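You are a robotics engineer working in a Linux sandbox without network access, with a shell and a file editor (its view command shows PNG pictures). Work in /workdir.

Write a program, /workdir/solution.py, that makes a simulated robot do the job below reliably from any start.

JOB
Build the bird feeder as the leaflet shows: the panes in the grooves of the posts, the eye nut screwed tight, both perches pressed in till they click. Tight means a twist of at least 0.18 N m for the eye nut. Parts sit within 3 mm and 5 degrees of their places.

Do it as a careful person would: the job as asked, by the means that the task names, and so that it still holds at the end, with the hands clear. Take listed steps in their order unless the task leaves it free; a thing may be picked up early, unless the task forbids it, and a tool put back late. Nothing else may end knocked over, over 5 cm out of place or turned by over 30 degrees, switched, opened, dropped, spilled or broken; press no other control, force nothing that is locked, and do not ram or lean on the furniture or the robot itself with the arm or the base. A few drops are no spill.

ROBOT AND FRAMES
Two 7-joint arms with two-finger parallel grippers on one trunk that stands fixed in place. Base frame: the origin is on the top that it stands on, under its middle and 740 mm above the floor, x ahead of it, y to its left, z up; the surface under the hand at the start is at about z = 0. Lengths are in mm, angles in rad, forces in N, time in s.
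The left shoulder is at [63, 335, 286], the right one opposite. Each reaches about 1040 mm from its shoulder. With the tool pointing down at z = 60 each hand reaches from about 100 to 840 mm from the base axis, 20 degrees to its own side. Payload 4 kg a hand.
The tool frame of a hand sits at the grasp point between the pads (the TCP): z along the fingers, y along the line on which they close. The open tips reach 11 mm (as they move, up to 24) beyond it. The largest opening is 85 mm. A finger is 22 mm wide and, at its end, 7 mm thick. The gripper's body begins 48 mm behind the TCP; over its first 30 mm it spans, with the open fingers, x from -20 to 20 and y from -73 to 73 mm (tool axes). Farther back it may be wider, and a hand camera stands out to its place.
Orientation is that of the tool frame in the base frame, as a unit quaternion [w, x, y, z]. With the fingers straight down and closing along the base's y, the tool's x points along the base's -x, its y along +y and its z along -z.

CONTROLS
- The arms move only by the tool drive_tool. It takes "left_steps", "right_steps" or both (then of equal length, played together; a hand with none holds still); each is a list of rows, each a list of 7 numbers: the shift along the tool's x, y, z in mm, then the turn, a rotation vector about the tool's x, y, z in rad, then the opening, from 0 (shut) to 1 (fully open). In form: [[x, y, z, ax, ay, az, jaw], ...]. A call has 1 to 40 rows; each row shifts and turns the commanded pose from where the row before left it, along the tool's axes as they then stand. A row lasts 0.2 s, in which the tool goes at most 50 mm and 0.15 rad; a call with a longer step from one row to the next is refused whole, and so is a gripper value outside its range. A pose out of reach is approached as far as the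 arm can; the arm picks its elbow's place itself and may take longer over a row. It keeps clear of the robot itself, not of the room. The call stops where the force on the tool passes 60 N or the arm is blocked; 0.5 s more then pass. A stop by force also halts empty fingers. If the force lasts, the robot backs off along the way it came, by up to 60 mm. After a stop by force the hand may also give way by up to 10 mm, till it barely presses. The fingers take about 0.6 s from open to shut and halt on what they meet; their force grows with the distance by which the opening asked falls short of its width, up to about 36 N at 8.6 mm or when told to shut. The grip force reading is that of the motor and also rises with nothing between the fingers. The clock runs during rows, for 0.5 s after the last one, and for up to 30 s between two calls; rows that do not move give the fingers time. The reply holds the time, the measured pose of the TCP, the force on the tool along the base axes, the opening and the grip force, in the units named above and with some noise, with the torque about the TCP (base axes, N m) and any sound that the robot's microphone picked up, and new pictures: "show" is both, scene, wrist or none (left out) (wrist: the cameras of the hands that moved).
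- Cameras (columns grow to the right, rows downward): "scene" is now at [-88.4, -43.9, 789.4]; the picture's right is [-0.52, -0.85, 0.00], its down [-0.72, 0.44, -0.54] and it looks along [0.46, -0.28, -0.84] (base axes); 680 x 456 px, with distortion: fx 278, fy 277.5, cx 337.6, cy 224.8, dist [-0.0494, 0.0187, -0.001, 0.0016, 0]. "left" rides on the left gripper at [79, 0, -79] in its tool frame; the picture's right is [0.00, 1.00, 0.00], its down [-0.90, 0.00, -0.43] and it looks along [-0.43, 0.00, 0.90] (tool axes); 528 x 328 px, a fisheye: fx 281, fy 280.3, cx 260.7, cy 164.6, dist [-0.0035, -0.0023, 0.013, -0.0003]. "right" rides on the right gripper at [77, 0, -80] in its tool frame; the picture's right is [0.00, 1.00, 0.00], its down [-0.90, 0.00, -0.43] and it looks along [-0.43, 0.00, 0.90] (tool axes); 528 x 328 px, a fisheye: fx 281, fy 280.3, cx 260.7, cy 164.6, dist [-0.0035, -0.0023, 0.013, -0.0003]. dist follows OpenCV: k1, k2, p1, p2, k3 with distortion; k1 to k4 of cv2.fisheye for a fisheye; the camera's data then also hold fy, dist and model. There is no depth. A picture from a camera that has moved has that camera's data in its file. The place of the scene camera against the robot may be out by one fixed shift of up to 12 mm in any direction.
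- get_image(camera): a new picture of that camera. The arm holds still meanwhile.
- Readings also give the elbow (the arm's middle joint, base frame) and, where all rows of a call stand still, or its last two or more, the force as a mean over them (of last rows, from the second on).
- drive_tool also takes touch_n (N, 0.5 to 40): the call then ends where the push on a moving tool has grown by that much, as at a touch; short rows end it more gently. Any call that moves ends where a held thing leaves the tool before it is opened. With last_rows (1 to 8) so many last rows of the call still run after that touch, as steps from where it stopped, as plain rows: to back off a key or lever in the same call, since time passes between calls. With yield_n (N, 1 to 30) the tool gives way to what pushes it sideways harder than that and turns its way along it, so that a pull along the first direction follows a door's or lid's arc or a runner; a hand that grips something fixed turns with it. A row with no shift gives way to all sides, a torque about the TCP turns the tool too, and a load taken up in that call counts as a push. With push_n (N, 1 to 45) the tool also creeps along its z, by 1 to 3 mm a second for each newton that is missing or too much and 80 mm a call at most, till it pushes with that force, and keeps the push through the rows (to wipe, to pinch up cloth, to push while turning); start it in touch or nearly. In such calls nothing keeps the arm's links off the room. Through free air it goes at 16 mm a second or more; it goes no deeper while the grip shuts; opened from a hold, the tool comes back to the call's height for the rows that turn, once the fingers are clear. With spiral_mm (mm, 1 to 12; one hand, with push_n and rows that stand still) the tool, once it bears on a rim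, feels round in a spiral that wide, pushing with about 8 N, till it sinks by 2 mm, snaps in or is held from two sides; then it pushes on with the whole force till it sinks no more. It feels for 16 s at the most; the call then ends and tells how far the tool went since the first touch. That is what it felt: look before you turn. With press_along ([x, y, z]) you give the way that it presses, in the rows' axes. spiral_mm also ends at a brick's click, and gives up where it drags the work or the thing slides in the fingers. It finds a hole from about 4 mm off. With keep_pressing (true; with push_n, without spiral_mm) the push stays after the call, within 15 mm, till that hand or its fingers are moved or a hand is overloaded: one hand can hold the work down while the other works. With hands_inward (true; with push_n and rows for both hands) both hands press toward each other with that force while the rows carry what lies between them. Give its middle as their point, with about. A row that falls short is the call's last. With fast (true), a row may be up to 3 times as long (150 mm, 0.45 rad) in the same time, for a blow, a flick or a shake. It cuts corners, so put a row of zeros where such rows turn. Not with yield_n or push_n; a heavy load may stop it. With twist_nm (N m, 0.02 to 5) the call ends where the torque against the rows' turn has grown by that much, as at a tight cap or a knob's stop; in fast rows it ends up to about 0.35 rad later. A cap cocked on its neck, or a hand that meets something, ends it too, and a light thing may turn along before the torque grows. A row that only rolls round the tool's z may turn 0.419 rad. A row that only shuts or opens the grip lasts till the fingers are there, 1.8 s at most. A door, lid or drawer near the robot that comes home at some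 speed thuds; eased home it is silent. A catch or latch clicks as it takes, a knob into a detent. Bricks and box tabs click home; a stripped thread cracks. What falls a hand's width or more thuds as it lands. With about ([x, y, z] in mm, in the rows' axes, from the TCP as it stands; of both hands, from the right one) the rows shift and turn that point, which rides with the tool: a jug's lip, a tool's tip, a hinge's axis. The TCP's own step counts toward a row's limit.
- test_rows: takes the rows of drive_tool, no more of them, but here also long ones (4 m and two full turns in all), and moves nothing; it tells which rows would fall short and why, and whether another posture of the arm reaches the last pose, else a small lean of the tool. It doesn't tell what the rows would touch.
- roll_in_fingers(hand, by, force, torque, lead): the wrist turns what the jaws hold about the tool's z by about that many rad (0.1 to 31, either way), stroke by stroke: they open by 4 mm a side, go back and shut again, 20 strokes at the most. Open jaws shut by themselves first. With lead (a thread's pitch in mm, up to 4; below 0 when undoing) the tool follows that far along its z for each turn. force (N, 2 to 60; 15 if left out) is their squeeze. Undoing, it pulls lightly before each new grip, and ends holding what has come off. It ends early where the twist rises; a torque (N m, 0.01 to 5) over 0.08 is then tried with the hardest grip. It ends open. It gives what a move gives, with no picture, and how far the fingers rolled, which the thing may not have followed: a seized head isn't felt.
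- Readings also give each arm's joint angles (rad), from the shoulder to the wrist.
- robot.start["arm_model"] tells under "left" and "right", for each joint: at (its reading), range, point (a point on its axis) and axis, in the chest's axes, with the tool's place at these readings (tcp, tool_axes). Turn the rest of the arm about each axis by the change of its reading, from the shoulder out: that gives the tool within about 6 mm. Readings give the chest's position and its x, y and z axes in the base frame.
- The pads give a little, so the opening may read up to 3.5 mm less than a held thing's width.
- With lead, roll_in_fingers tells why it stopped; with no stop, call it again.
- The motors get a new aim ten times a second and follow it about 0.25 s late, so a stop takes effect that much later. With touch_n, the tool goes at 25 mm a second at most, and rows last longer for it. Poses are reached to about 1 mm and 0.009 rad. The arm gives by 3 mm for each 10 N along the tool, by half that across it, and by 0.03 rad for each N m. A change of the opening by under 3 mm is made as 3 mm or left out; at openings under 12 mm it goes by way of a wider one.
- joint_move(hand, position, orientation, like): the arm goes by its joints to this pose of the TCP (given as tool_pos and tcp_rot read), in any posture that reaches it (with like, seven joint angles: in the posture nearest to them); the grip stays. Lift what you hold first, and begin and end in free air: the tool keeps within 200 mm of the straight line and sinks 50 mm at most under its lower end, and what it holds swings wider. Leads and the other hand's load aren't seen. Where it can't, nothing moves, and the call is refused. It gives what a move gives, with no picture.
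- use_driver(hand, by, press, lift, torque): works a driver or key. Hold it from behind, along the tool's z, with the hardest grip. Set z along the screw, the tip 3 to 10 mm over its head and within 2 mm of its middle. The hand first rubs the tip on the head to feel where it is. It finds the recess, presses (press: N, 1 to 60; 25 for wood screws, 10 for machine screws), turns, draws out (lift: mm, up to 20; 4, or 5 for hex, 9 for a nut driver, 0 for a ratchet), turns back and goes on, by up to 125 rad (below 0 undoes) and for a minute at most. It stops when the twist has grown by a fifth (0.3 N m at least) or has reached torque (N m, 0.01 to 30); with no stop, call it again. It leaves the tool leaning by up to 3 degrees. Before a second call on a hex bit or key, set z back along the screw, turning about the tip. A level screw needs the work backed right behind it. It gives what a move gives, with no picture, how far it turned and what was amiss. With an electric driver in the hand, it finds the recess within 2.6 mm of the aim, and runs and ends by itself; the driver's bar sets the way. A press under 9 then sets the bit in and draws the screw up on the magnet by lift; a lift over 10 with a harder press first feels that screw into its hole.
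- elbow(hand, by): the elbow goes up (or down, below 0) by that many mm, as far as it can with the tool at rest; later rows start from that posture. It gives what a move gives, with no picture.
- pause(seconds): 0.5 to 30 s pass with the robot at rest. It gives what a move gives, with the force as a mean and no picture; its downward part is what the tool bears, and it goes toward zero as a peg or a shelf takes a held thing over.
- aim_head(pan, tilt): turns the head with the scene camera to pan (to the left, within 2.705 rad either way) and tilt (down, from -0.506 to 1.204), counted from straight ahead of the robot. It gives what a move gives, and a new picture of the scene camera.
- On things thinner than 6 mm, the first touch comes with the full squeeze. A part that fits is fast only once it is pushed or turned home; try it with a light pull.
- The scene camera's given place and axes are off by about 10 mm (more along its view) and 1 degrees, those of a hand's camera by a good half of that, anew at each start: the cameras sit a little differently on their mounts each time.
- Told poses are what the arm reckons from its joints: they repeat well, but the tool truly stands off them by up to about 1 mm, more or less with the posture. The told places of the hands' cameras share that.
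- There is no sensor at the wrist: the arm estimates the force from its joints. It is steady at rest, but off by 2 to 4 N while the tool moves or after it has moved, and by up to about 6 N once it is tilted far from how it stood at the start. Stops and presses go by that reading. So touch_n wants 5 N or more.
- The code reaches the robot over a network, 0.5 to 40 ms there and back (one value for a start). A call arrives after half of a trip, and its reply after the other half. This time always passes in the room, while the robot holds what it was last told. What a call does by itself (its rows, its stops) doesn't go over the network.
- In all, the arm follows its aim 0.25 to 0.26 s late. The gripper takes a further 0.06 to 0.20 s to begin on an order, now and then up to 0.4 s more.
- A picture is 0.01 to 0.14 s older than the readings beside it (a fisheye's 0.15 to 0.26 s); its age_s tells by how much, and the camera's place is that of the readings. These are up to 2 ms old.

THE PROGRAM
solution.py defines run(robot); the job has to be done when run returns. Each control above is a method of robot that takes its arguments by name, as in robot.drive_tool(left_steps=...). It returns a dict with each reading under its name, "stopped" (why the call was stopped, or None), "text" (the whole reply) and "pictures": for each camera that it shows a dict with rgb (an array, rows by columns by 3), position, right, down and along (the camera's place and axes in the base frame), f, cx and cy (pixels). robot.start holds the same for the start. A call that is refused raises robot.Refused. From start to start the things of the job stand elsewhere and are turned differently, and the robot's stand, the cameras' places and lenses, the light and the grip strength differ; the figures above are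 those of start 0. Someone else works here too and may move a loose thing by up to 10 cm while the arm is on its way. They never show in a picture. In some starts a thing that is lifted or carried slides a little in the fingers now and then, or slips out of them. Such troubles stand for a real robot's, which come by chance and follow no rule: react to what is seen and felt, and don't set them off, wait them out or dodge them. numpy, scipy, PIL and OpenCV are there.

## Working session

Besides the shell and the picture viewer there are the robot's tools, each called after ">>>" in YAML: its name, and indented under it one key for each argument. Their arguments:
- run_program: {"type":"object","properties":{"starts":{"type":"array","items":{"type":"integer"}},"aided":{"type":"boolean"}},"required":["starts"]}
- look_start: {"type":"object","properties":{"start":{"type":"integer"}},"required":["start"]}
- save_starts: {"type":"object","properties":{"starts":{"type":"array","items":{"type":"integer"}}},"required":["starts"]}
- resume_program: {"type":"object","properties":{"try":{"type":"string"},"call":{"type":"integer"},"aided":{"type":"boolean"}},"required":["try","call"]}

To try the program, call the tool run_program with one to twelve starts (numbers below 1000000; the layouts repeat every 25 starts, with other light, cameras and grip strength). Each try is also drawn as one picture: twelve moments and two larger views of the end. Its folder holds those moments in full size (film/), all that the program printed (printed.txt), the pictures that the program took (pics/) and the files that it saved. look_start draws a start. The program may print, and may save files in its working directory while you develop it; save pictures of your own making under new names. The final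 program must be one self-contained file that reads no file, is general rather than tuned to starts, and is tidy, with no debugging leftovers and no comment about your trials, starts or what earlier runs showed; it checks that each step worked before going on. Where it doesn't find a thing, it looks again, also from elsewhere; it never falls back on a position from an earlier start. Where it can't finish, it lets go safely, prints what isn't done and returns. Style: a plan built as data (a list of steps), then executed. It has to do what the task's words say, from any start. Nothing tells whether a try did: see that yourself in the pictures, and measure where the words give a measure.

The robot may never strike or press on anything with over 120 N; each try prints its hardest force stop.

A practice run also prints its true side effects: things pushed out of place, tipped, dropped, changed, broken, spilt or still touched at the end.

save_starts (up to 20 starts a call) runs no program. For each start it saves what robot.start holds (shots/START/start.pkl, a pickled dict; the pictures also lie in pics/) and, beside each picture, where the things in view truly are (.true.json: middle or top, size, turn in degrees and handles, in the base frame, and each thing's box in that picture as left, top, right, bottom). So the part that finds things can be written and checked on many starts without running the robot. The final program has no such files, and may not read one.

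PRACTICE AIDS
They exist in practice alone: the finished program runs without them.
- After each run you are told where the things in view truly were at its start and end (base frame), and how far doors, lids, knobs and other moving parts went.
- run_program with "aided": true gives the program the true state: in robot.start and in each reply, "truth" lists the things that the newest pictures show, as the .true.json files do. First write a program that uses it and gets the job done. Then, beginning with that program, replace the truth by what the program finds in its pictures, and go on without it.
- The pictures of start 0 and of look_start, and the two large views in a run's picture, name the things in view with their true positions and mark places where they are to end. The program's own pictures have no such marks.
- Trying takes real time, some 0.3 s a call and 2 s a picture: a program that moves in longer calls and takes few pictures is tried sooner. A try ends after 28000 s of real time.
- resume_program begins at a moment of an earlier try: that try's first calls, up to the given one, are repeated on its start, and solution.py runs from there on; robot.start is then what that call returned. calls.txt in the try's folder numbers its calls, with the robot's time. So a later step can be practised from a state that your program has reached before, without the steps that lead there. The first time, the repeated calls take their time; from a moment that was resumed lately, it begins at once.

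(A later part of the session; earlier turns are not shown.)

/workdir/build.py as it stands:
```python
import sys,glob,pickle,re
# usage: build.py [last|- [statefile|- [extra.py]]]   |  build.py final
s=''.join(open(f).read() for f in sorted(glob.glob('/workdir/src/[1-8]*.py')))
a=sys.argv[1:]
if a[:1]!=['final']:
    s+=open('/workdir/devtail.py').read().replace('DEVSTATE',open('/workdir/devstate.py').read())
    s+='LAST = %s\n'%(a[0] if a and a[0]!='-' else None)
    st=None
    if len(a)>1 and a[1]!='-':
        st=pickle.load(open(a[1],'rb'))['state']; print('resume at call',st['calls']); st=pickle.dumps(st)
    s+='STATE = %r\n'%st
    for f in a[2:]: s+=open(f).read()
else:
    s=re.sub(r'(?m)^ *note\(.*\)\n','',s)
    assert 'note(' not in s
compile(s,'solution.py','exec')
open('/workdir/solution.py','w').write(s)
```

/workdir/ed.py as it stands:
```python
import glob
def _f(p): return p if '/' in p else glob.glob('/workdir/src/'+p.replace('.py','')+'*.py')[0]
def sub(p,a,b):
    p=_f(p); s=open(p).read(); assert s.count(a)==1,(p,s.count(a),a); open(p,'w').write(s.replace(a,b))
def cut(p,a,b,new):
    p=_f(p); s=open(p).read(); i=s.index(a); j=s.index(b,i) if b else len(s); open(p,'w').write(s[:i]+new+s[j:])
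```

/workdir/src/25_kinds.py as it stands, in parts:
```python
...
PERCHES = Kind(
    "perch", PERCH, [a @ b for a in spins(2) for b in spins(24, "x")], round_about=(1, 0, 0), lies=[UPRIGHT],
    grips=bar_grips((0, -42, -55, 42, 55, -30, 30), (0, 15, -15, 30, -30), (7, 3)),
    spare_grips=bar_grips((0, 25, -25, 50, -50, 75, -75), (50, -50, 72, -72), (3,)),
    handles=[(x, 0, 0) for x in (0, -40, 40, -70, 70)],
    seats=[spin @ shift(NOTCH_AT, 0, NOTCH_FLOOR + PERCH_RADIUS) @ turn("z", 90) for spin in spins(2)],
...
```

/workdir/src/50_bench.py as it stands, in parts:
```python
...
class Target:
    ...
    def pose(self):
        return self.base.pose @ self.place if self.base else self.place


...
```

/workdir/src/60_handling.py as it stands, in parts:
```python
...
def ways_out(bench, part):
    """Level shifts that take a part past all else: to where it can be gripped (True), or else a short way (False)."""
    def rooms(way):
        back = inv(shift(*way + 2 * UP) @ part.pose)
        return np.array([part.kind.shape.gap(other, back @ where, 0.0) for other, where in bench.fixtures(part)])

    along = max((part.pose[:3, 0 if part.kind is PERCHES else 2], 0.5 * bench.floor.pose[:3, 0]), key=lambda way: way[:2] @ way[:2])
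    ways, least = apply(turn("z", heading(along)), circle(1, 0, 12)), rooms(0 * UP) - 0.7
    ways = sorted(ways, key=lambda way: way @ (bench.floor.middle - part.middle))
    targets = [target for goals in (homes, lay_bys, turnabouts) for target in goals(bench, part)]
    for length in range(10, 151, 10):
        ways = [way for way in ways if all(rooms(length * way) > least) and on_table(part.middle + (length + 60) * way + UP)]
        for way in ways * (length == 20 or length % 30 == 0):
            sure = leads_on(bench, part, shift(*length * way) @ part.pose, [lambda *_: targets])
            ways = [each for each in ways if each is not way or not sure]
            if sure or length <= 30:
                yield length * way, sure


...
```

```bash
cd /workdir; python - <<'E'
from ed import *
sub('60',"""    along = max((part.pose[:3, 0 if part.kind is PERCHES else 2], 0.5 * bench.floor.pose[:3, 0]), key=lambda way: way[:2] @ way[:2])
""","""    along = max(part.pose[:2, 0 if part.kind is PERCHES else 2], 0.5 * bench.floor.pose[:2, 0], key=np.linalg.norm)
""")
E
python lint.py; cat src/10_geometry.py; cat src/20_parts.py | sed -n 1,50p; sed -n 1,99p src/30_vision.py
```

```text
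unused: []
long: [] lines 2514
"""Builds the bird feeder of the leaflet, guided by the hand cameras and by touch.

Lengths are in mm. A pose is a 4 x 4 matrix; angles given to helpers are in degrees.
"""
import itertools
from copy import copy
from dataclasses import dataclass, replace

import cv2
import numpy as np
from scipy.spatial import ConvexHull, cKDTree
from scipy.spatial.transform import Rotation


# ---------------------------------------------------------------- poses

def shift(x=0.0, y=0.0, z=0.0):
    pose = np.eye(4)
    pose[:3, 3] = x, y, z
    return pose


def turn(axis, degrees):
    pose = np.eye(4)
    pose[:3, :3] = Rotation.from_euler(axis, degrees, degrees=True).as_matrix()
    return pose


def twist(step):
    """The pose of a shift (mm) and a rotation vector (rad)."""
    pose = shift(*step[:3])
    pose[:3, :3] = cv2.Rodrigues(np.array(step[3:6], float))[0]
    return pose


def untwist(pose):
    return np.r_[pose[:3, 3], Rotation.from_matrix(pose[:3, :3]).as_rotvec()]


def inv(pose):
    out = np.eye(4)
    out[:3, :3] = pose[:3, :3].T
    out[:3, 3] = -pose[:3, 3] @ pose[:3, :3]
    return out


def apply(pose, points):
    return np.asarray(points, float) @ pose[:3, :3].T + pose[:3, 3]


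def unit(vectors):
    return vectors / (np.linalg.norm(vectors, axis=-1, keepdims=True) + 1e-12)


def wrap(degrees, period=360.0):
    return (degrees + period / 2) % period - period / 2


def heading(vector):
    return np.degrees(np.arctan2(vector[1], vector[0]))


def angle_between(a, b):
    return np.degrees(np.arccos(np.clip(unit(a) @ unit(b), -1, 1)))


def swing(a, b, degrees=None):
    """The turn from one direction towards another: all the way, or by so much."""
    axis = unit(np.cross(a, b + (1e-6, 0, 0)))
    return twist(np.r_[0, 0, 0, axis * np.radians(angle_between(a, b) if degrees is None else degrees)])


def blend(a, b, share):
    """The pose part of the way from a to b: straight in place, even in turn."""
    pose = a @ twist(np.r_[0, 0, 0, share * untwist(inv(a) @ b)[3:]])
    pose[:3, 3] = a[:3, 3] + share * (b[:3, 3] - a[:3, 3])
    return pose


def raised(pose, by):
    return shift(z=by) @ pose


def levelled(pose):
    """The pose set flat on the table."""
    return shift(*pose[:2, 3]) @ turn("z", heading(pose[:3, 0]))


def some(rows, count):
    """So many of the rows, spread evenly."""
    return rows[np.unique(np.linspace(0, len(rows) - 1, count).astype(int))]


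DOWN = turn("y", 180)
UP = np.array([0.0, 0.0, 1.0])
SIDES = (-1, 1)


# ---------------------------------------------------------------- shapes

def block(x, y, z):
    return np.array(list(itertools.product(x, y, z)), float)


def square(half, z):
    return np.array([(half, half, z), (-half, half, z), (-half, -half, z), (half, -half, z)], float)


def circle(radius, z, count=16):
    a = np.arange(count) * 2 * np.pi / count
    return np.c_[radius * np.cos(a), radius * np.sin(a), np.full(count, float(z))]


class Shape:
    """Convex solids, which hide and collide, and marks: points on lines that show in a picture.

    A mark with a radius lies on the middle line of a round bar and stands for one side of its outline.
    The skin is points on the solids, the core is points inside them.
    """

    def __init__(self, colours=(), spacing=3.0):
        self.colours, self.spacing = colours, spacing
        self.solids, self.balls = [], []
        self.skin, self.core = np.zeros((0, 3)), np.zeros((0, 3))
        self.low, self.high = np.zeros(3), np.zeros(3)
        self.marks = np.zeros((0, 9))

    def solid(self, *corners, skin=7.0):
        corners = np.vstack(corners)
        hull = ConvexHull(corners)
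        _, first = np.unique(hull.equations.round(4), axis=0, return_index=True)
        self.solids.append(hull.equations[first])
        middle = (corners.min(0) + corners.max(0)) / 2
        self.balls.append((middle, np.linalg.norm(corners - middle, axis=1).max()))
        points = []
        for a, b, c in corners[hull.simplices]:
            n = int(max(map(np.linalg.norm, (a - b, b - c, c - a))) / skin) + 1
            i, j = np.triu_indices(n + 1)
            points.append(a + np.outer(i, b - a) / n + np.outer(j - i, c - a) / n)
        points = np.vstack([corners] + points)
        _, first = np.unique(np.round(points / (0.8 * skin)), axis=0, return_index=True)
        self.skin = np.vstack([self.skin, corners, points[first]])
        self.core = np.vstack([self.core, middle + 0.7 * (points[first] - middle)])
        self.low, self.high = self.skin.min(0), self.skin.max(0)
        return self

    def _mark(self, points, tangents, radii, taper=0.0):
        for side in SIDES if np.any(radii) else (0,):
            label = self.marks[-1, 8] + 1 if len(self.marks) else 0
            ones = np.ones((len(points), 1))
            rows = np.c_[points, ones * tangents, side * radii * ones[:, 0], ones * (taper, label)]
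            self.marks = np.vstack([self.marks, rows])
        return self

    def line(self, a, b, radius=0.0, taper=0.0):
        a, b = np.array(a, float), np.array(b, float)
        length = np.linalg.norm(b - a)
        n = int(np.clip(length / self.spacing + 0.3, 1, 12 + length / (3 * self.spacing)))
        margin = min(0.5, 1.2 / length)
        shares = margin + (1 - 2 * margin) * (np.arange(n) + 0.5) / n
        return self._mark(a + np.outer(shares, b - a), unit(b - a), radius - taper * length * shares, taper)

    def loop(self, corners):
        for a, b in zip(corners, np.roll(corners, -1, axis=0)):
            self.line(a, b)
        return self

    def ring(self, radius, pose, thickness=0.0, count=24):
        points = circle(radius, 0, count)
        return self._mark(apply(pose, points), unit(np.cross(UP, points)) @ pose[:3, :3].T, thickness)

    def prism(self, low, high):
        """A solid between two outlines, with all its edges marked."""
        self.solid(low, high).loop(low).loop(high)
        for a, b in zip(low, high):
            self.line(a, b)
        return self

    def add(self, other, pose):
        """Takes in a shape that stands at a pose in this one's frame."""
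        self.colours = list({*self.colours, *other.colours})
        self.skin, self.core = np.vstack([self.skin, apply(pose, other.skin)]), np.vstack([self.core, apply(pose, other.core)])
        self.low, self.high = self.skin.min(0), self.skin.max(0)
        self.solids += [planes @ inv(pose) for planes in other.solids]
        self.balls += [(apply(pose, middle), radius) for middle, radius in other.balls]
        points, tangents, rest = np.split(other.marks, [3, 6], axis=1)
        labels = (0, 0, self.marks[:, 8].max(initial=-1) + 1)
        self.marks = np.vstack([self.marks, np.c_[apply(pose, points), tangents @ pose[:3, :3].T, rest + labels]])
        return self

    def distance(self, points, within=40.0):
        """How far the nearest of the points is from the solids; it never tells too much."""
        best = within
        for planes, (middle, radius) in zip(self.solids * bool(len(points)), self.balls):
            near = points[np.sum((points - middle) ** 2, axis=1) < (radius + max(best, 0)) ** 2]
            if len(near):
                best = min(best, (near @ planes[:, :3].T + planes[:, 3]).max(1).min())
        return best

    def gap(self, other, pose, within=40.0):
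        """The room between this shape and another one that stands at a pose in its frame."""
        for a, b, where in ((self, other, pose), (other, self, inv(pose))):
            points = apply(where, b.skin)
            over, under = points > a.low - abs(within), points < a.high + abs(within)
            if not (over.any(0) & under.any(0)).all():
                break
            within = a.distance(points[(over & under).all(1)], within)
        return within

    def cast(self, eye, ways, grow=0.0):
        """How far rays from the eye go till they meet the solids, grown by so much, and the face that they meet."""
        depth, face = np.full(len(ways), np.inf), np.zeros(len(ways), int)
        for number, (planes, (middle, radius)) in enumerate(zip(self.solids, self.balls)):
            along = ways @ (middle - eye)
            near = np.flatnonzero(np.sum((middle - eye) ** 2) - along ** 2 < (radius + 2 * abs(grow)) ** 2)
            if len(near):
                rate = ways[near] @ planes[:, :3].T
                rate[np.abs(rate) < 1e-9] = 1e-9
                cut = (grow - planes[:, :3] @ eye - planes[:, 3]) / rate
                entries = np.where(rate < 0, cut, 0)
                enter = entries.max(1)
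                hit = (0 < enter) & (enter < np.where(rate > 0, cut, np.inf).min(1).clip(None, depth[near]))
                depth[near[hit]], face[near[hit]] = enter[hit], 100 * number + entries[hit].argmax(1)
        return depth, face

    def hides(self, eye, points, grow):
        return self.cast(eye, unit(points - eye), grow)[0] < np.linalg.norm(points - eye, axis=1)


# ---------------------------------------------------------------- the kit

DECK, RAIL_TOP, WALL_TOP, ROD_TOP, ROD_RADIUS = 18.0, 33.0, 30.0, 201.0, 3.0
SOCKET_AT, SOCKET_HALF = 46.0, 6.0
NOTCH_AT, NOTCH_HALF, NOTCH_FLOOR, RAIL_AT, RAIL_OUT, WALL_OUT = 108.0, 5.3, 22.0, 70.0, 75.0, 83.0
POST_LENGTH, POST_HALF, TENON, TENON_HALF = 131.0, 8.95, 16.0, 5.7
GROOVE_HALF, GROOVE_DEPTH, SILL = 2.0, 4.0, 12.0
PANE_HALF, PANE_HEIGHT, PANE_THICK = 40.5, 100.0, 3.0
CONE_RADIUS, CONE_RIM, CONE_SKIRT, CONE_HEIGHT, NECK_RADIUS, BORE = 29.9, 3.0, 22.0, 40.0, 8.8, 4.2
ROOF_HALF, ROOF_RIM, ROOF_EAVE, RIM_OUT, RIM_IN = 82.0, 6.0, 12.0, 61.8, 57.5
KNOB_FOOT, KNOB_HALF, ROOF_HEIGHT = 46.0, 17.0, 68.0
NUT_RADIUS, NUT_BASE, NUT_NECK = 9.8, 8.2, 14.0
EYE_AT, EYE_RADIUS, EYE_WIRE, EYE_ACROSS = 25.1, 10.8, 2.6, 28.0
EYE = shift(z=EYE_AT) @ turn("x", 90)
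PERCH_HALF, PERCH_RADIUS = 82.0, 5.0
BOARD_X, BOARD_Y, BOARD_TOP = 149.7, 134.6, 8.0
RACK_AT, RACK_HALF, RACK_LONG, RACK_TOP, RACK_PITCH = 105.0, 16.0, 119.8, 25.8, 65.0
SLOTS_NEAR, SLOTS_FAR, SLOTS_APART, SLOT_HALF, BAR_HALF, BAR_OUT, BAR_TOP = -100.0, 0.0, 62.0, 2.2, 35.0, 10.1, 23.8

# A colour is red and blue against green, as logarithms counted from those of the table, and their scatter.
TABLE_WOOD, RED_WOOD, PALE_WOOD = (0.0, 0.0, 0.04), (0.155, 0.09, 0.075), (-0.14, 0.11, 0.05)
CREAM, GREEN, BRASS = (-0.27, 0.33, 0.04), (-0.71, 0.16, 0.12), (-0.09, -0.26, 0.12)
GLASS, GLASS_OVER_WOOD = (-0.38, 0.37, 0.1), (-0.09, 0.26, 0.06)
BURNT_OUT = (-1.0, 1.0, 0.04)       # stands for any pale thing in too much light


def floor_shape():
    """The rod stands on the origin; the rails run along x."""
    shape = Shape([RED_WOOD], 4.0)
    inner, outer = NOTCH_AT - NOTCH_HALF, NOTCH_AT + NOTCH_HALF
    shape.solid(block((-75, 75), (-65, 65), (0, DECK)), skin=12)
    shape.solid(circle(ROD_RADIUS, DECK, 8), circle(ROD_RADIUS, ROD_TOP, 8), skin=4)
    shape.line((0, 0, ROD_TOP - 20), (0, 0, ROD_TOP - 2), ROD_RADIUS)
    for side in SIDES:
        y = (side * (RAIL_AT - 5), side * (RAIL_AT + 5))
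        shape.solid(block((-122, 122), y, (0, NOTCH_FLOOR)))
        shape.solid(block((side * 75, side * 83), (-65, 65), (0, WALL_TOP)))
        for x in ((-122, -outer), (-inner, inner), (outer, 122)):
            shape.solid(block(x, y, (NOTCH_FLOOR - 1, RAIL_TOP)))
            shape.loop(block(x, y, (RAIL_TOP,))[[0, 1, 3, 2]])
        for x in (75, 83):
            shape.line((side * x, -62, WALL_TOP), (side * x, 62, WALL_TOP))
        for other in SIDES:
            shape.loop(square(SOCKET_HALF, DECK) + (side * SOCKET_AT, other * SOCKET_AT, 0))
    return shape


def post_shape():


# ---------------------------------------------------------------- pictures

TABLE, ROOM = -1, -2        # what shows where no known thing does


def tones_of(rgb):
    return np.log((rgb[..., ::2] + 4.0) / (rgb[..., 1:2] + 4.0))


def likeness(tones, colours):
    """How likely these tones are on a thing of these colours."""
    return sum(np.exp(-0.5 * np.sum((tones - (red, blue)) ** 2, axis=-1) / scatter ** 2) / scatter ** 2
               for red, blue, scatter in colours)


def table_tone(pictures):
    """The tone of the wooden table in some pictures, which tells the camera's colour cast."""
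    tones = np.vstack([tones_of(cv2.GaussianBlur(picture["rgb"], (0, 0), 1.5)[::3, ::3]).reshape(-1, 2)
                       for picture in pictures])
    tone = np.array([0.33, -0.52])
    for scatter in np.linspace(0.07, 0.03, 12):
        tone = np.average(tones, 0, likeness(tones, [(*tone, scatter)]) + 1e-12)
    return tone


class View:
    """A picture of a hand's fisheye camera. The mount holds the error of the camera's told place."""

    def __init__(self, picture, tool, gap, mount, cast):
        self.rgb = np.asarray(picture["rgb"], np.float32)
        self.smooth = cv2.GaussianBlur(self.rgb, (0, 0), 0.6)
        self.tones = tones_of(cv2.GaussianBlur(self.rgb, (0, 0), 0.9)) - cast
        self.tones[np.all(self.smooth[..., :2] > (247, 232), axis=2)] = BURNT_OUT[:2]
        self.told = shift(*picture["position"])
        axes = np.array([picture[key] for key in ("right", "down", "along")]).T
        self.told[:3, :3] = Rotation.from_matrix(axes).as_matrix()
        self.focal = np.array([picture["f"], picture["fy"]])
        self.centre = np.array([picture["cx"], picture["cy"]])
        self.lens = np.array(picture["dist"])
        self.size = np.array(self.rgb.shape[1::-1])
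        self.tool, self.gap, self.mount = tool, gap, mount

    @property
    def camera(self):
        return self.told @ twist(self.mount)

    def _spread(self, angle):
        k, a = self.lens, angle ** 2
        return 1 + a * (k[0] + a * (k[1] + a * (k[2] + a * k[3])))

    def project(self, points, camera=None):
        local = apply(inv(self.camera if camera is None else camera), points)
        off = np.hypot(local[..., 0], local[..., 1]) + 1e-9
        angle = np.arctan2(off, local[..., 2])
        return local[..., :2] * (angle * self._spread(angle) / off)[..., None] * self.focal + self.centre

    def rays(self, pixels):
        flat = (np.asarray(pixels, float) - self.centre) / self.focal
        seen = np.linalg.norm(flat, axis=-1) + 1e-9
        angle = seen
        for _ in range(6):
            angle = seen / self._spread(angle)
        local = np.concatenate([flat * (np.sin(angle) / seen)[..., None], np.cos(angle)[..., None]], axis=-1)
        return local @ self.camera[:3, :3].T

    def inside(self, pixels, margin=4):
        return np.all((pixels > margin) & (pixels < self.size - 1 - margin), axis=-1)

    def hidden(self, points, others):
        eye = self.camera[:3, 3]
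        out = np.zeros(len(points), bool)
        for shape, pose, grow in [(fingers(self.gap), self.tool, 1.0)] + [(*other, 0.5) for other in others]:
            back = inv(pose)
            out |= shape.hides(apply(back, eye), apply(back, points), grow)
        return out

    def compare(self, pixels, shape, others):
        """For some pixels: how far off the known things are, which of their faces shows, and how much
        rather (0 to 1) the colour is that of the shape than theirs. The room and the leaflet may have any colour."""
        rays, eye = self.rays(pixels), self.camera[:3, 3]
        columns, rows = pixels.round().astype(int).T
        tones = self.tones[rows, columns]
        past_table = eye[0] - eye[2] * rays[:, 0] / rays[:, 2].clip(None, -1e-3) > TABLE_EDGE
        depth, face, its = np.full(len(rays), 1e4), np.where(past_table, ROOM, TABLE), likeness(tones, shape.colours)
        theirs = likeness(tones, [TABLE_WOOD]) + 1.7 * its * past_table
        for number, (other, pose) in enumerate([(fingers(self.gap), self.tool), *others]):
            far, faces = other.cast(apply(inv(pose), eye), rays @ pose[:3, :3])
            front = far < depth
            depth[front], face[front] = far[front], faces[front] + 10000 * number
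            theirs[front] = likeness(tones[front], other.colours) + 2 * its[front] * (other in (FURNITURE, LEAFLET))
        return depth, face, its / (its + theirs + 3.0)

    def colouring(self, shape, pose, others):
        """How well the colours bear a shape out, at each point of its core that this picture shows."""
        points = apply(pose, some(shape.core, 150))
        pixels = self.project(points)
        points, pixels = points[self.inside(pixels)], pixels[self.inside(pixels)]
```

```bash
cd /workdir; python build.py >/dev/null; OMP_NUM_THREADS=1 python mock.py 3 4; python build.py final; cp solution.py old/final_ctx14a.py; rm -rf old/src_ctx14b; cp -r src old/src_ctx14b; cat lint.py | head -30
```

```text
3 r0 r1 r1 r0 r0 r0 r0 r0 r0 r0 r0 l27 l49 21s
4 r0 r0 r1 r0 r0 r0 r0 r0 r0 r0 r0 l17 l9 17s
import ast,glob,re,builtins,collections,symtable
s=re.sub(r'(?m)^ *note\(.*\)\n','',''.join(open(f).read() for f in sorted(glob.glob('/workdir/src/[1-8]*.py'))))
T=ast.parse(s); F=collections.defaultdict(list)
for n in T.body:
    if isinstance(n,ast.FunctionDef): F[n.name].append((n,0))
    if isinstance(n,ast.ClassDef):
        for m in n.body:
            if isinstance(m,ast.FunctionDef): F['.'+m.name].append((m,1))
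for c in ast.walk(T):
    if isinstance(c,ast.Call):
        k=c.func.id if isinstance(c.func,ast.Name) else '.'+c.func.attr if isinstance(c.func,ast.Attribute) else None
        if k in F and not any(isinstance(a,ast.Starred) for a in c.args):
            ok=False
            for f,o in F[k]:
                A=[a.arg for a in f.args.args][o:]; kw=[x.arg for x in c.keywords if x.arg]
                ok|=(len(c.args)<=len(A) or bool(f.args.vararg)) and len(c.args)+len([x for x in kw if x in A])>=len(A)-len(f.args.defaults) and all(x in A+[a.arg for a in f.args.kwonlyargs] or f.args.kwarg for x in kw)
            if not ok: print('BAD CALL',k,c.lineno)
st=symtable.symtable(s,'s','exec'); G={x.get_name() for x in st.get_symbols() if x.is_assigned() or x.is_imported() or x.is_namespace()}
def walk(t):
    for x in t.get_symbols():
        if x.is_global() and x.is_referenced() and x.get_name() not in G and not hasattr(builtins,x.get_name()): print('UNDEFINED',x.get_name(),t.get_name())
    for c in t.get_children(): walk(c)
walk(st)
W=collections.Counter(re.findall(r'[A-Za-z_]\w*',s))
print('unused:',[g for g in sorted(G|{k[1:] for k in F if k[0]=='.'}) if W[g]<2 and g!='run'])
print('long:',[(i+1,len(l)) for i,l in enumerate(s.split('\n')) if len(l)>130], 'lines',s.count('\n'))
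```

>>> run_program:
  starts: [200,201,202,203,204,205,206,207,208,209]

```text
start 200: the program ran to its end; ended at 967 s after 458 calls; force stops 0; side effects: none; picture: runs/058_start200/film.png
truly, at the start (base frame, mm): bird feeder floor middle [519.0, -181.0, 101.0], turned 84.0 degrees; seed cone middle [637.0, -11.0, 28.0], turned 89.0 degrees; grooved post middle [640.0, -581.0, 76.0], turned 95.0 degrees; feeder pane middle [423.0, -441.0, 58.0], turned 95.0 degrees; grooved post middle [633.0, -516.0, 76.0], turned 95.0 degrees; feeder pane middle [434.0, -565.0, 58.0], turned 95.0 degrees; grooved post middle [627.0, -451.0, 76.0], turned -175.0 degrees; feeder pane middle [522.0, -432.0, 58.0], turned 95.0 degrees; grooved post middle [621.0, -387.0, 76.0], turned 5.0 degrees; feeder pane middle [534.0, -555.0, 58.0], turned 95.0 degrees; feeder roof middle [474.0, 121.0, 42.0], turned 89.0 degrees; eye nut middle [502.0, -20.0, 27.0], turned 89.0 degrees; round perch middle [605.0, 124.0, 21.0], turned 89.0 degrees; round perch middle [655.0, 123.0, 21.0], turned 89.0 degrees; cream parts board middle [533.0, 80.0, 11.0], turned 89.0 degrees; cream parts board middle [526.0, -494.0, 13.0], turned 95.0 degrees
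truly, at the end (base frame, mm): bird feeder floor middle [519.0, -183.0, 101.0], turned 84.0 degrees; seed cone middle [519.0, -182.0, 38.0], turned 88.0 degrees; grooved post middle [560.0, -234.0, 67.0], turned 84.0 degrees; feeder pane middle [565.0, -188.0, 80.0], turned 84.0 degrees; grooved post middle [468.0, -224.0, 67.0], turned -6.0 degrees; feeder pane middle [514.0, -229.0, 80.0], turned 174.0 degrees; grooved post middle [570.0, -142.0, 67.0], turned 175.0 degrees; feeder pane middle [474.0, -178.0, 80.0], turned -96.0 degrees; grooved post middle [478.0, -133.0, 67.0], turned -96.0 degrees; feeder roof middle [519.0, -184.0, 161.0], turned 84.0 degrees; eye nut middle [519.0, -183.0, 214.0], turned 28.0 degrees; round perch middle [412.0, -171.0, 27.0], turned 84.0 degrees; round perch middle [626.0, -195.0, 27.0], turned 84.0 degrees; teal t-shirt middle [264.0, -745.0, 44.0], its own corners (two of the hem, then the upper outer ends) [[257.0, -748.0, 33.0], [251.0, -743.0, 7.0], [325.0, -756.0, 6.0], [181.0, -777.0, 6.0]], the middle of its top edge [262.0, -804.0, 7.0], 15% lying open; cream parts board middle [526.0, -494.0, 13.0], turned 95.0 degrees; splint basket middle [270.0, -752.0, 28.0], turned 90.0 degrees
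set the seed cone over the rod: the fingers missed the seed cone
set the roof on: the roof is not where it was seen
The eye nut took a twist of 0.69 N m.
The bird feeder is built.

start 201: the program ran to its end; ended at 973 s after 458 calls; force stops 0; side effects: none; picture: runs/058_start201/film.png
truly, at the start (base frame, mm): bird feeder floor middle [543.0, -229.0, 101.0], turned 95.0 degrees; seed cone middle [637.0, -48.0, 28.0], turned 87.0 degrees; grooved post middle [635.0, -613.0, 76.0], turned 90.0 degrees; feeder pane middle [432.0, -453.0, 58.0], turned 90.0 degrees; grooved post middle [635.0, -548.0, 76.0], turned 90.0 degrees; feeder pane middle [432.0, -577.0, 58.0], turned 90.0 degrees; grooved post middle [635.0, -483.0, 76.0], turned 180.0 degrees; feeder pane middle [532.0, -453.0, 58.0], turned 90.0 degrees; grooved post middle [635.0, -418.0, 76.0], turned 0.0 degrees; feeder pane middle [532.0, -577.0, 58.0], turned 90.0 degrees; feeder roof middle [480.0, 90.0, 42.0], turned 87.0 degrees; eye nut middle [502.0, -51.0, 27.0], turned 87.0 degrees; round perch middle [610.0, 88.0, 21.0], turned 87.0 degrees; round perch middle [660.0, 85.0, 21.0], turned 87.0 degrees; cream parts board middle [530.0, -515.0, 13.0], turned 90.0 degrees; teal t-shirt middle [264.0, -746.0, 44.0], its own corners (two of the hem, then the upper outer ends) [[257.0, -748.0, 33.0], [251.0, -743.0, 7.0], [325.0, -756.0, 6.0], [181.0, -777.0, 6.0]], the middle of its top edge [262.0, -804.0, 7.0], 15% lying open
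truly, at the end (base frame, mm): bird feeder floor middle [540.0, -230.0, 101.0], turned 94.0 degrees; seed cone middle [540.0, -230.0, 38.0], turned 75.0 degrees; grooved post middle [497.0, -279.0, 67.0], turned 2.0 degrees; feeder pane middle [495.0, -233.0, 80.0], turned 93.0 degrees; grooved post middle [589.0, -273.0, 67.0], turned 94.0 degrees; feeder pane middle [543.0, -276.0, 80.0], turned -176.0 degrees; grooved post middle [492.0, -187.0, 67.0], turned -86.0 degrees; feeder pane middle [586.0, -227.0, 80.0], turned -87.0 degrees; grooved post middle [584.0, -181.0, 67.0], turned -176.0 degrees; feeder roof middle [539.0, -230.0, 161.0], turned 3.0 degrees; eye nut middle [540.0, -230.0, 214.0], turned 40.0 degrees; round perch middle [432.0, -237.0, 27.0], turned 94.0 degrees; round perch middle [648.0, -223.0, 27.0], turned 94.0 degrees; teal t-shirt middle [264.0, -746.0, 44.0], its own corners (two of the hem, then the upper outer ends) [[257.0, -748.0, 33.0], [251.0, -743.0, 7.0], [325.0, -756.0, 6.0], [181.0, -777.0, 6.0]], the middle of its top edge [262.0, -804.0, 7.0], 15% lying open; cream parts board middle [530.0, -515.0, 13.0], turned 90.0 degrees; splint basket middle [270.0, -752.0, 28.0], turned 90.0 degrees
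The eye nut took a twist of 0.40 N m.
lay perch 1 in its notches: the perch does not seem to sit as it should
The bird feeder is built.

start 202: the program ran to its end; ended at 875 s after 393 calls; force stops 0; side effects: none; picture: runs/058_start202/film.png
truly, at the start (base frame, mm): bird feeder floor middle [512.0, -213.0, 101.0], turned 89.0 degrees; seed cone middle [639.0, -38.0, 28.0], turned 91.0 degrees; grooved post middle [621.0, -611.0, 76.0], turned 88.0 degrees; feeder pane middle [423.0, -445.0, 58.0], turned 88.0 degrees; grooved post middle [623.0, -546.0, 76.0], turned 88.0 degrees; feeder pane middle [419.0, -569.0, 58.0], turned 88.0 degrees; grooved post middle [625.0, -481.0, 76.0], turned 178.0 degrees; feeder pane middle [523.0, -448.0, 58.0], turned 88.0 degrees; grooved post middle [627.0, -416.0, 76.0], turned -2.0 degrees; feeder pane middle [519.0, -572.0, 58.0], turned 88.0 degrees; feeder roof middle [472.0, 89.0, 42.0], turned 91.0 degrees; eye nut middle [504.0, -50.0, 27.0], turned 91.0 degrees; round perch middle [603.0, 96.0, 21.0], turned 91.0 degrees; round perch middle [653.0, 97.0, 21.0], turned 91.0 degrees; cream parts board middle [533.0, 50.0, 11.0], turned 91.0 degrees; cream parts board middle [519.0, -510.0, 13.0], turned 88.0 degrees
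truly, at the end (base frame, mm): bird feeder floor middle [511.0, -216.0, 101.0], turned 88.0 degrees; seed cone middle [511.0, -216.0, 38.0], turned 180.0 degrees; grooved post middle [555.0, -265.0, 67.0], turned 88.0 degrees; feeder pane middle [557.0, -219.0, 80.0], turned 87.0 degrees; grooved post middle [463.0, -261.0, 67.0], turned -2.0 degrees; feeder pane middle [508.0, -263.0, 80.0], turned 178.0 degrees; grooved post middle [559.0, -173.0, 67.0], turned 178.0 degrees; feeder pane middle [465.0, -215.0, 80.0], turned -93.0 degrees; grooved post middle [467.0, -169.0, 67.0], turned -92.0 degrees; feeder roof middle [511.0, -217.0, 161.0], turned 88.0 degrees; eye nut middle [511.0, -216.0, 214.0], turned 37.0 degrees; round perch middle [403.0, -212.0, 27.0], turned 88.0 degrees; round perch middle [619.0, -221.0, 27.0], turned 88.0 degrees; teal t-shirt middle [264.0, -746.0, 44.0], its own corners (two of the hem, then the upper outer ends) [[257.0, -748.0, 33.0], [251.0, -743.0, 7.0], [325.0, -756.0, 6.0], [181.0, -777.0, 6.0]], the middle of its top edge [262.0, -804.0, 7.0], 15% lying open; cream parts board middle [519.0, -510.0, 13.0], turned 88.0 degrees; splint basket middle [270.0, -752.0, 28.0], turned 90.0 degrees
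The eye nut took a twist of 0.47 N m.
The bird feeder is built.

start 203: the program ran to its end; ended at 1055 s after 502 calls; force stops 0; side effects: none; picture: runs/058_start203/film.png
truly, at the start (base frame, mm): bird feeder floor middle [510.0, -196.0, 101.0], turned 95.0 degrees; seed cone middle [626.0, -39.0, 28.0], turned 82.0 degrees; grooved post middle [624.0, -606.0, 76.0], turned 87.0 degrees; feeder pane middle [430.0, -436.0, 58.0], turned 87.0 degrees; grooved post middle [627.0, -541.0, 76.0], turned 87.0 degrees; feeder pane middle [423.0, -560.0, 58.0], turned 87.0 degrees; grooved post middle [631.0, -476.0, 76.0], turned 177.0 degrees; feeder pane middle [530.0, -441.0, 58.0], turned 87.0 degrees; grooved post middle [634.0, -411.0, 76.0], turned -3.0 degrees; feeder pane middle [523.0, -565.0, 58.0], turned 87.0 degrees; feeder roof middle [480.0, 112.0, 42.0], turned 82.0 degrees; eye nut middle [491.0, -31.0, 27.0], turned 82.0 degrees; round perch middle [611.0, 99.0, 21.0], turned 82.0 degrees; round perch middle [660.0, 92.0, 21.0], turned 82.0 degrees; teal t-shirt middle [264.0, -746.0, 44.0], its own corners (two of the hem, then the upper outer ends) [[257.0, -748.0, 33.0], [251.0, -743.0, 7.0], [325.0, -756.0, 6.0], [181.0, -777.0, 6.0]], the middle of its top edge [262.0, -804.0, 7.0], 15% lying open; cream parts board middle [524.0, -503.0, 13.0], turned 87.0 degrees
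truly, at the end (base frame, mm): bird feeder floor middle [511.0, -195.0, 101.0], turned 95.0 degrees; seed cone middle [511.0, -195.0, 38.0], turned -51.0 degrees; grooved post middle [470.0, -245.0, 67.0], turned 6.0 degrees; feeder pane middle [557.0, -191.0, 80.0], turned 95.0 degrees; grooved post middle [562.0, -237.0, 67.0], turned 96.0 degrees; feeder pane middle [507.0, -150.0, 80.0], turned -174.0 degrees; grooved post middle [462.0, -154.0, 67.0], turned -85.0 degrees; feeder pane middle [516.0, -242.0, 80.0], turned -175.0 degrees; grooved post middle [553.0, -145.0, 67.0], turned -175.0 degrees; feeder pane middle [466.0, -200.0, 80.0], turned -85.0 degrees; feeder roof middle [512.0, -195.0, 161.0], turned 96.0 degrees; eye nut middle [511.0, -195.0, 214.0], turned 59.0 degrees; round perch middle [619.0, -185.0, 27.0], turned 95.0 degrees; round perch middle [404.0, -205.0, 27.0], turned -85.0 degrees; teal t-shirt middle [264.0, -746.0, 44.0], its own corners (two of the hem, then the upper outer ends) [[257.0, -748.0, 33.0], [251.0, -743.0, 7.0], [325.0, -756.0, 6.0], [181.0, -777.0, 6.0]], the middle of its top edge [262.0, -804.0, 7.0], 15% lying open; cream parts board middle [524.0, -503.0, 13.0], turned 87.0 degrees
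set the seed cone over the rod: the part slipped out of the fingers
slide pane 1 into its grooves: the part slipped out of the fingers
The eye nut took a twist of 0.36 N m.
lay perch 1 in its notches: the perch does not seem to sit as it should
The bird feeder is built.

start 204: the program ran to its end; ended at 841 s after 387 calls; force stops 0; side effects: none; picture: runs/058_start204/film.png
truly, at the start (base frame, mm): bird feeder floor middle [505.0, -218.0, 101.0], turned 105.0 degrees; seed cone middle [634.0, -11.0, 28.0], turned 86.0 degrees; grooved post middle [626.0, -597.0, 76.0], turned 89.0 degrees; feeder pane middle [426.0, -434.0, 58.0], turned 89.0 degrees; grooved post middle [627.0, -532.0, 76.0], turned 89.0 degrees; feeder pane middle [424.0, -558.0, 58.0], turned 89.0 degrees; grooved post middle [628.0, -467.0, 76.0], turned 179.0 degrees; feeder pane middle [526.0, -436.0, 58.0], turned 89.0 degrees; grooved post middle [630.0, -402.0, 76.0], turned -1.0 degrees; feeder pane middle [524.0, -560.0, 58.0], turned 89.0 degrees; feeder roof middle [478.0, 129.0, 42.0], turned 86.0 degrees; eye nut middle [499.0, -13.0, 27.0], turned 86.0 degrees; round perch middle [609.0, 126.0, 21.0], turned 86.0 degrees; round perch middle [658.0, 123.0, 21.0], turned 86.0 degrees; cream parts board middle [523.0, -498.0, 13.0], turned 89.0 degrees; teal t-shirt middle [264.0, -746.0, 44.0], its own corners (two of the hem, then the upper outer ends) [[257.0, -748.0, 33.0], [251.0, -743.0, 7.0], [325.0, -756.0, 6.0], [181.0, -777.0, 6.0]], the middle of its top edge [262.0, -804.0, 7.0], 15% lying open
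truly, at the end (base frame, mm): bird feeder floor middle [505.0, -217.0, 101.0], turned 105.0 degrees; seed cone middle [506.0, -216.0, 38.0], turned 55.0 degrees; grooved post middle [473.0, -273.0, 67.0], turned 15.0 degrees; feeder pane middle [461.0, -228.0, 80.0], turned -75.0 degrees; grooved post middle [562.0, -250.0, 67.0], turned 105.0 degrees; feeder pane middle [517.0, -261.0, 80.0], turned -165.0 degrees; grooved post middle [539.0, -161.0, 67.0], turned -165.0 degrees; feeder pane middle [550.0, -205.0, 80.0], turned -75.0 degrees; grooved post middle [449.0, -184.0, 67.0], turned -75.0 degrees; feeder roof middle [506.0, -217.0, 161.0], turned 104.0 degrees; eye nut middle [505.0, -217.0, 214.0], turned 60.0 degrees; round perch middle [401.0, -244.0, 27.0], turned 105.0 degrees; round perch middle [610.0, -189.0, 27.0], turned 105.0 degrees; teal t-shirt middle [264.0, -746.0, 44.0], its own corners (two of the hem, then the upper outer ends) [[257.0, -748.0, 33.0], [251.0, -743.0, 7.0], [325.0, -756.0, 6.0], [181.0, -777.0, 6.0]], the middle of its top edge [262.0, -804.0, 7.0], 15% lying open; cream parts board middle [523.0, -498.0, 13.0], turned 89.0 degrees; splint basket middle [270.0, -752.0, 28.0], turned 90.0 degrees
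The eye nut took a twist of 0.44 N m.
The bird feeder is built.

start 205: the program ran to its end; ended at 938 s after 466 calls; force stops 0; side effects: none; picture: runs/058_start205/film.png
truly, at the start (base frame, mm): bird feeder floor middle [533.0, -203.0, 101.0], turned 92.0 degrees; seed cone middle [638.0, -42.0, 28.0], turned 88.0 degrees; grooved post middle [620.0, -599.0, 76.0], turned 89.0 degrees; feeder pane middle [420.0, -435.0, 58.0], turned 89.0 degrees; grooved post middle [621.0, -534.0, 76.0], turned 89.0 degrees; feeder pane middle [418.0, -559.0, 58.0], turned 89.0 degrees; grooved post middle [622.0, -469.0, 76.0], turned 179.0 degrees; feeder pane middle [520.0, -437.0, 58.0], turned 89.0 degrees; grooved post middle [624.0, -404.0, 76.0], turned -1.0 degrees; feeder pane middle [518.0, -561.0, 58.0], turned 89.0 degrees; feeder roof middle [477.0, 93.0, 42.0], turned 88.0 degrees; eye nut middle [503.0, -48.0, 27.0], turned 88.0 degrees; round perch middle [608.0, 94.0, 21.0], turned 88.0 degrees; round perch middle [658.0, 93.0, 21.0], turned 88.0 degrees; leaflet middle [245.0, -226.0, 133.0], turned 91.0 degrees; cream parts board middle [536.0, 51.0, 11.0], turned 88.0 degrees
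truly, at the end (base frame, mm): bird feeder floor middle [533.0, -201.0, 101.0], turned 92.0 degrees; seed cone middle [533.0, -201.0, 38.0], turned 55.0 degrees; grooved post middle [489.0, -248.0, 67.0], turned 2.0 degrees; feeder pane middle [488.0, -202.0, 80.0], turned -87.0 degrees; grooved post middle [581.0, -244.0, 67.0], turned 92.0 degrees; feeder pane middle [535.0, -246.0, 80.0], turned -178.0 degrees; grooved post middle [485.0, -156.0, 67.0], turned -87.0 degrees; feeder pane middle [580.0, -198.0, 80.0], turned 92.0 degrees; grooved post middle [577.0, -152.0, 67.0], turned -178.0 degrees; feeder roof middle [533.0, -200.0, 161.0], turned 93.0 degrees; eye nut middle [533.0, -201.0, 214.0], turned 37.0 degrees; round perch middle [425.0, -205.0, 27.0], turned 93.0 degrees; round perch middle [641.0, -196.0, 27.0], turned 92.0 degrees; teal t-shirt middle [264.0, -745.0, 44.0], its own corners (two of the hem, then the upper outer ends) [[257.0, -748.0, 33.0], [251.0, -743.0, 7.0], [325.0, -756.0, 6.0], [181.0, -777.0, 6.0]], the middle of its top edge [262.0, -804.0, 7.0], 15% lying open; cream parts board middle [517.0, -499.0, 13.0], turned 89.0 degrees; splint basket middle [270.0, -752.0, 28.0], turned 90.0 degrees
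set the seed cone over the rod: the part slipped out of the fingers
screw the eye nut tight: the eye nut binds before it is down
The eye nut took a twist of 0.46 N m.
The bird feeder is built.

start 206: the program ran to its end; ended at 978 s after 486 calls; force stops 0; side effects: none; picture: runs/058_start206/film.png
truly, at the start (base frame, mm): bird feeder floor middle [517.0, -220.0, 101.0], turned 97.0 degrees; seed cone middle [637.0, -17.0, 28.0], turned 88.0 degrees; grooved post middle [619.0, -568.0, 76.0], turned 88.0 degrees; feeder pane middle [423.0, -401.0, 58.0], turned 88.0 degrees; grooved post middle [621.0, -503.0, 76.0], turned 88.0 degrees; feeder pane middle [418.0, -525.0, 58.0], turned 88.0 degrees; grooved post middle [624.0, -439.0, 76.0], turned 178.0 degrees; feeder pane middle [522.0, -405.0, 58.0], turned 88.0 degrees; grooved post middle [627.0, -374.0, 76.0], turned -2.0 degrees; feeder pane middle [518.0, -529.0, 58.0], turned 88.0 degrees; feeder roof middle [477.0, 119.0, 42.0], turned 88.0 degrees; eye nut middle [502.0, -22.0, 27.0], turned 88.0 degrees; round perch middle [607.0, 120.0, 21.0], turned 88.0 degrees; round perch middle [657.0, 118.0, 21.0], turned 88.0 degrees; cream parts board middle [518.0, -467.0, 13.0], turned 88.0 degrees; leaflet middle [249.0, -236.0, 133.0], turned 90.0 degrees
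truly, at the end (base frame, mm): bird feeder floor middle [517.0, -220.0, 101.0], turned 96.0 degrees; seed cone middle [517.0, -220.0, 38.0], turned 35.0 degrees; grooved post middle [477.0, -271.0, 67.0], turned 6.0 degrees; feeder pane middle [472.0, -225.0, 80.0], turned -83.0 degrees; grooved post middle [568.0, -261.0, 67.0], turned 97.0 degrees; feeder pane middle [522.0, -266.0, 80.0], turned -174.0 degrees; grooved post middle [466.0, -179.0, 67.0], turned -84.0 degrees; feeder pane middle [562.0, -215.0, 80.0], turned -84.0 degrees; grooved post middle [558.0, -169.0, 67.0], turned -173.0 degrees; feeder roof middle [518.0, -220.0, 161.0], turned 97.0 degrees; eye nut middle [517.0, -220.0, 214.0], turned 49.0 degrees; round perch middle [410.0, -232.0, 27.0], turned 96.0 degrees; round perch middle [624.0, -208.0, 27.0], turned 96.0 degrees; teal t-shirt middle [264.0, -745.0, 44.0], its own corners (two of the hem, then the upper outer ends) [[257.0, -748.0, 33.0], [251.0, -743.0, 7.0], [325.0, -756.0, 6.0], [181.0, -777.0, 6.0]], the middle of its top edge [262.0, -804.0, 7.0], 15% lying open; cream parts board middle [518.0, -467.0, 13.0], turned 88.0 degrees; splint basket middle [270.0, -752.0, 28.0], turned 90.0 degrees
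The eye nut took a twist of 0.35 N m.
The bird feeder is built.

start 207: the program ran to its end; ended at 875 s after 423 calls; force stops 0; side effects: none; picture: runs/058_start207/film.png
truly, at the start (base frame, mm): bird feeder floor middle [549.0, -228.0, 101.0], turned 95.0 degrees; seed cone middle [636.0, -3.0, 28.0], turned 87.0 degrees; grooved post middle [635.0, -613.0, 76.0], turned 90.0 degrees; feeder pane middle [432.0, -453.0, 58.0], turned 90.0 degrees; grooved post middle [635.0, -548.0, 76.0], turned 90.0 degrees; feeder pane middle [432.0, -577.0, 58.0], turned 90.0 degrees; grooved post middle [635.0, -482.0, 76.0], turned 180.0 degrees; feeder pane middle [532.0, -453.0, 58.0], turned 90.0 degrees; grooved post middle [635.0, -418.0, 76.0], turned 0.0 degrees; feeder pane middle [532.0, -577.0, 58.0], turned 90.0 degrees; feeder roof middle [478.0, 135.0, 42.0], turned 87.0 degrees; eye nut middle [501.0, -7.0, 27.0], turned 87.0 degrees; round perch middle [609.0, 134.0, 21.0], turned 87.0 degrees; round perch middle [659.0, 131.0, 21.0], turned 87.0 degrees; leaflet middle [248.0, -219.0, 133.0], turned 91.0 degrees; cream parts board middle [530.0, -515.0, 13.0], turned 90.0 degrees
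truly, at the end (base frame, mm): bird feeder floor middle [548.0, -231.0, 101.0], turned 94.0 degrees; seed cone middle [548.0, -231.0, 38.0], turned 180.0 degrees; grooved post middle [506.0, -280.0, 67.0], turned 4.0 degrees; feeder pane middle [502.0, -234.0, 80.0], turned 94.0 degrees; grooved post middle [597.0, -273.0, 67.0], turned 94.0 degrees; feeder pane middle [552.0, -276.0, 80.0], turned -176.0 degrees; grooved post middle [590.0, -181.0, 67.0], turned -175.0 degrees; feeder pane middle [594.0, -226.0, 80.0], turned 95.0 degrees; grooved post middle [499.0, -188.0, 67.0], turned -85.0 degrees; feeder roof middle [548.0, -231.0, 161.0], turned 94.0 degrees; eye nut middle [548.0, -231.0, 214.0], turned 39.0 degrees; round perch middle [440.0, -239.0, 27.0], turned 94.0 degrees; round perch middle [656.0, -222.0, 27.0], turned 94.0 degrees; teal t-shirt middle [264.0, -745.0, 44.0], its own corners (two of the hem, then the upper outer ends) [[257.0, -748.0, 33.0], [251.0, -743.0, 7.0], [325.0, -756.0, 6.0], [181.0, -777.0, 6.0]], the middle of its top edge [262.0, -804.0, 7.0], 15% lying open; cream parts board middle [530.0, -515.0, 13.0], turned 90.0 degrees; splint basket middle [270.0, -752.0, 28.0], turned 90.0 degrees
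The eye nut took a twist of 0.38 N m.
The bird feeder is built.

start 208: the program ran to its end; ended at 1489 s after 669 calls; force stops 0; side effects: none; picture: runs/058_start208/film.png
truly, at the start (base frame, mm): bird feeder floor middle [511.0, -252.0, 101.0], turned 86.0 degrees; seed cone middle [632.0, -42.0, 28.0], turned 84.0 degrees; grooved post middle [618.0, -589.0, 76.0], turned 90.0 degrees; feeder pane middle [416.0, -429.0, 58.0], turned 90.0 degrees; grooved post middle [618.0, -524.0, 76.0], turned 90.0 degrees; feeder pane middle [416.0, -553.0, 58.0], turned 90.0 degrees; grooved post middle [618.0, -459.0, 76.0], turned 180.0 degrees; feeder pane middle [516.0, -429.0, 58.0], turned 90.0 degrees; grooved post middle [618.0, -394.0, 76.0], turned 0.0 degrees; feeder pane middle [516.0, -553.0, 58.0], turned 90.0 degrees; feeder roof middle [482.0, 104.0, 42.0], turned 84.0 degrees; eye nut middle [497.0, -38.0, 27.0], turned 84.0 degrees; round perch middle [612.0, 96.0, 21.0], turned 84.0 degrees; round perch middle [662.0, 90.0, 21.0], turned 84.0 degrees; cream parts board middle [537.0, 58.0, 11.0], turned 84.0 degrees; cream parts board middle [513.0, -491.0, 13.0], turned 90.0 degrees
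truly, at the end (base frame, mm): bird feeder floor middle [510.0, -252.0, 101.0], turned 86.0 degrees; seed cone middle [510.0, -251.0, 38.0], turned 64.0 degrees; grooved post middle [560.0, -209.0, 67.0], turned 176.0 degrees; feeder pane middle [556.0, -255.0, 80.0], turned -94.0 degrees; grooved post middle [461.0, -294.0, 67.0], turned -4.0 degrees; feeder pane middle [507.0, -298.0, 80.0], turned 176.0 degrees; grooved post middle [553.0, -301.0, 67.0], turned 86.0 degrees; feeder pane middle [465.0, -249.0, 80.0], turned -94.0 degrees; grooved post middle [468.0, -203.0, 67.0], turned -94.0 degrees; feeder roof middle [511.0, -252.0, 161.0], turned 86.0 degrees; eye nut middle [510.0, -252.0, 214.0], turned 45.0 degrees; round perch middle [403.0, -243.0, 27.0], turned 86.0 degrees; round perch middle [618.0, -260.0, 27.0], turned 86.0 degrees; teal t-shirt middle [264.0, -745.0, 44.0], its own corners (two of the hem, then the upper outer ends) [[257.0, -748.0, 33.0], [251.0, -743.0, 7.0], [325.0, -756.0, 6.0], [181.0, -777.0, 6.0]], the middle of its top edge [262.0, -804.0, 7.0], 15% lying open; cream parts board middle [513.0, -491.0, 13.0], turned 90.0 degrees; splint basket middle [270.0, -752.0, 28.0], turned 90.0 degrees
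set post 2 in its socket: the part slipped out of the fingers
set post 3 in its socket: the part slipped out of the fingers
set post 3 in its socket: the part slipped out of the fingers
set post 3 in its socket: the fingers missed the post
The eye nut took a twist of 0.34 N m.
The bird feeder is built.

start 209: the program ran to its end; ended at 879 s after 429 calls; force stops 0; side effects: none; picture: runs/058_start209/film.png
truly, at the start (base frame, mm): bird feeder floor middle [528.0, -226.0, 101.0], turned 91.0 degrees; seed cone middle [636.0, -35.0, 28.0], turned 89.0 degrees; grooved post middle [618.0, -584.0, 76.0], turned 90.0 degrees; feeder pane middle [415.0, -425.0, 58.0], turned 90.0 degrees; grooved post middle [618.0, -519.0, 76.0], turned 90.0 degrees; feeder pane middle [416.0, -549.0, 58.0], turned 90.0 degrees; grooved post middle [618.0, -454.0, 76.0], turned -180.0 degrees; feeder pane middle [515.0, -425.0, 58.0], turned 90.0 degrees; grooved post middle [618.0, -389.0, 76.0], turned 0.0 degrees; feeder pane middle [516.0, -549.0, 58.0], turned 90.0 degrees; feeder roof middle [473.0, 97.0, 42.0], turned 89.0 degrees; eye nut middle [501.0, -44.0, 27.0], turned 89.0 degrees; round perch middle [603.0, 100.0, 21.0], turned 89.0 degrees; round perch middle [653.0, 100.0, 21.0], turned 89.0 degrees; leaflet middle [245.0, -233.0, 133.0], turned 89.0 degrees; cream parts board middle [513.0, -487.0, 13.0], turned 90.0 degrees
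truly, at the end (base frame, mm): bird feeder floor middle [527.0, -227.0, 101.0], turned 90.0 degrees; seed cone middle [527.0, -226.0, 38.0], turned 40.0 degrees; grooved post middle [481.0, -273.0, 67.0], turned 0.0 degrees; feeder pane middle [481.0, -228.0, 80.0], turned -89.0 degrees; grooved post middle [573.0, -272.0, 67.0], turned 92.0 degrees; feeder pane middle [527.0, -273.0, 80.0], turned -179.0 degrees; grooved post middle [480.0, -181.0, 67.0], turned -89.0 degrees; feeder pane middle [572.0, -226.0, 80.0], turned 90.0 degrees; grooved post middle [572.0, -180.0, 67.0], turned -179.0 degrees; feeder roof middle [527.0, -227.0, 161.0], turned 91.0 degrees; eye nut middle [527.0, -227.0, 214.0], turned 38.0 degrees; round perch middle [419.0, -228.0, 27.0], turned 90.0 degrees; round perch middle [635.0, -226.0, 27.0], turned 90.0 degrees; teal t-shirt middle [264.0, -745.0, 44.0], its own corners (two of the hem, then the upper outer ends) [[257.0, -748.0, 33.0], [251.0, -743.0, 7.0], [325.0, -756.0, 6.0], [181.0, -777.0, 6.0]], the middle of its top edge [262.0, -804.0, 7.0], 15% lying open; cream parts board middle [513.0, -487.0, 13.0], turned 90.0 degrees; splint basket middle [270.0, -752.0, 28.0], turned 90.0 degrees
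The eye nut took a twist of 0.44 N m.
The bird feeder is built.
```

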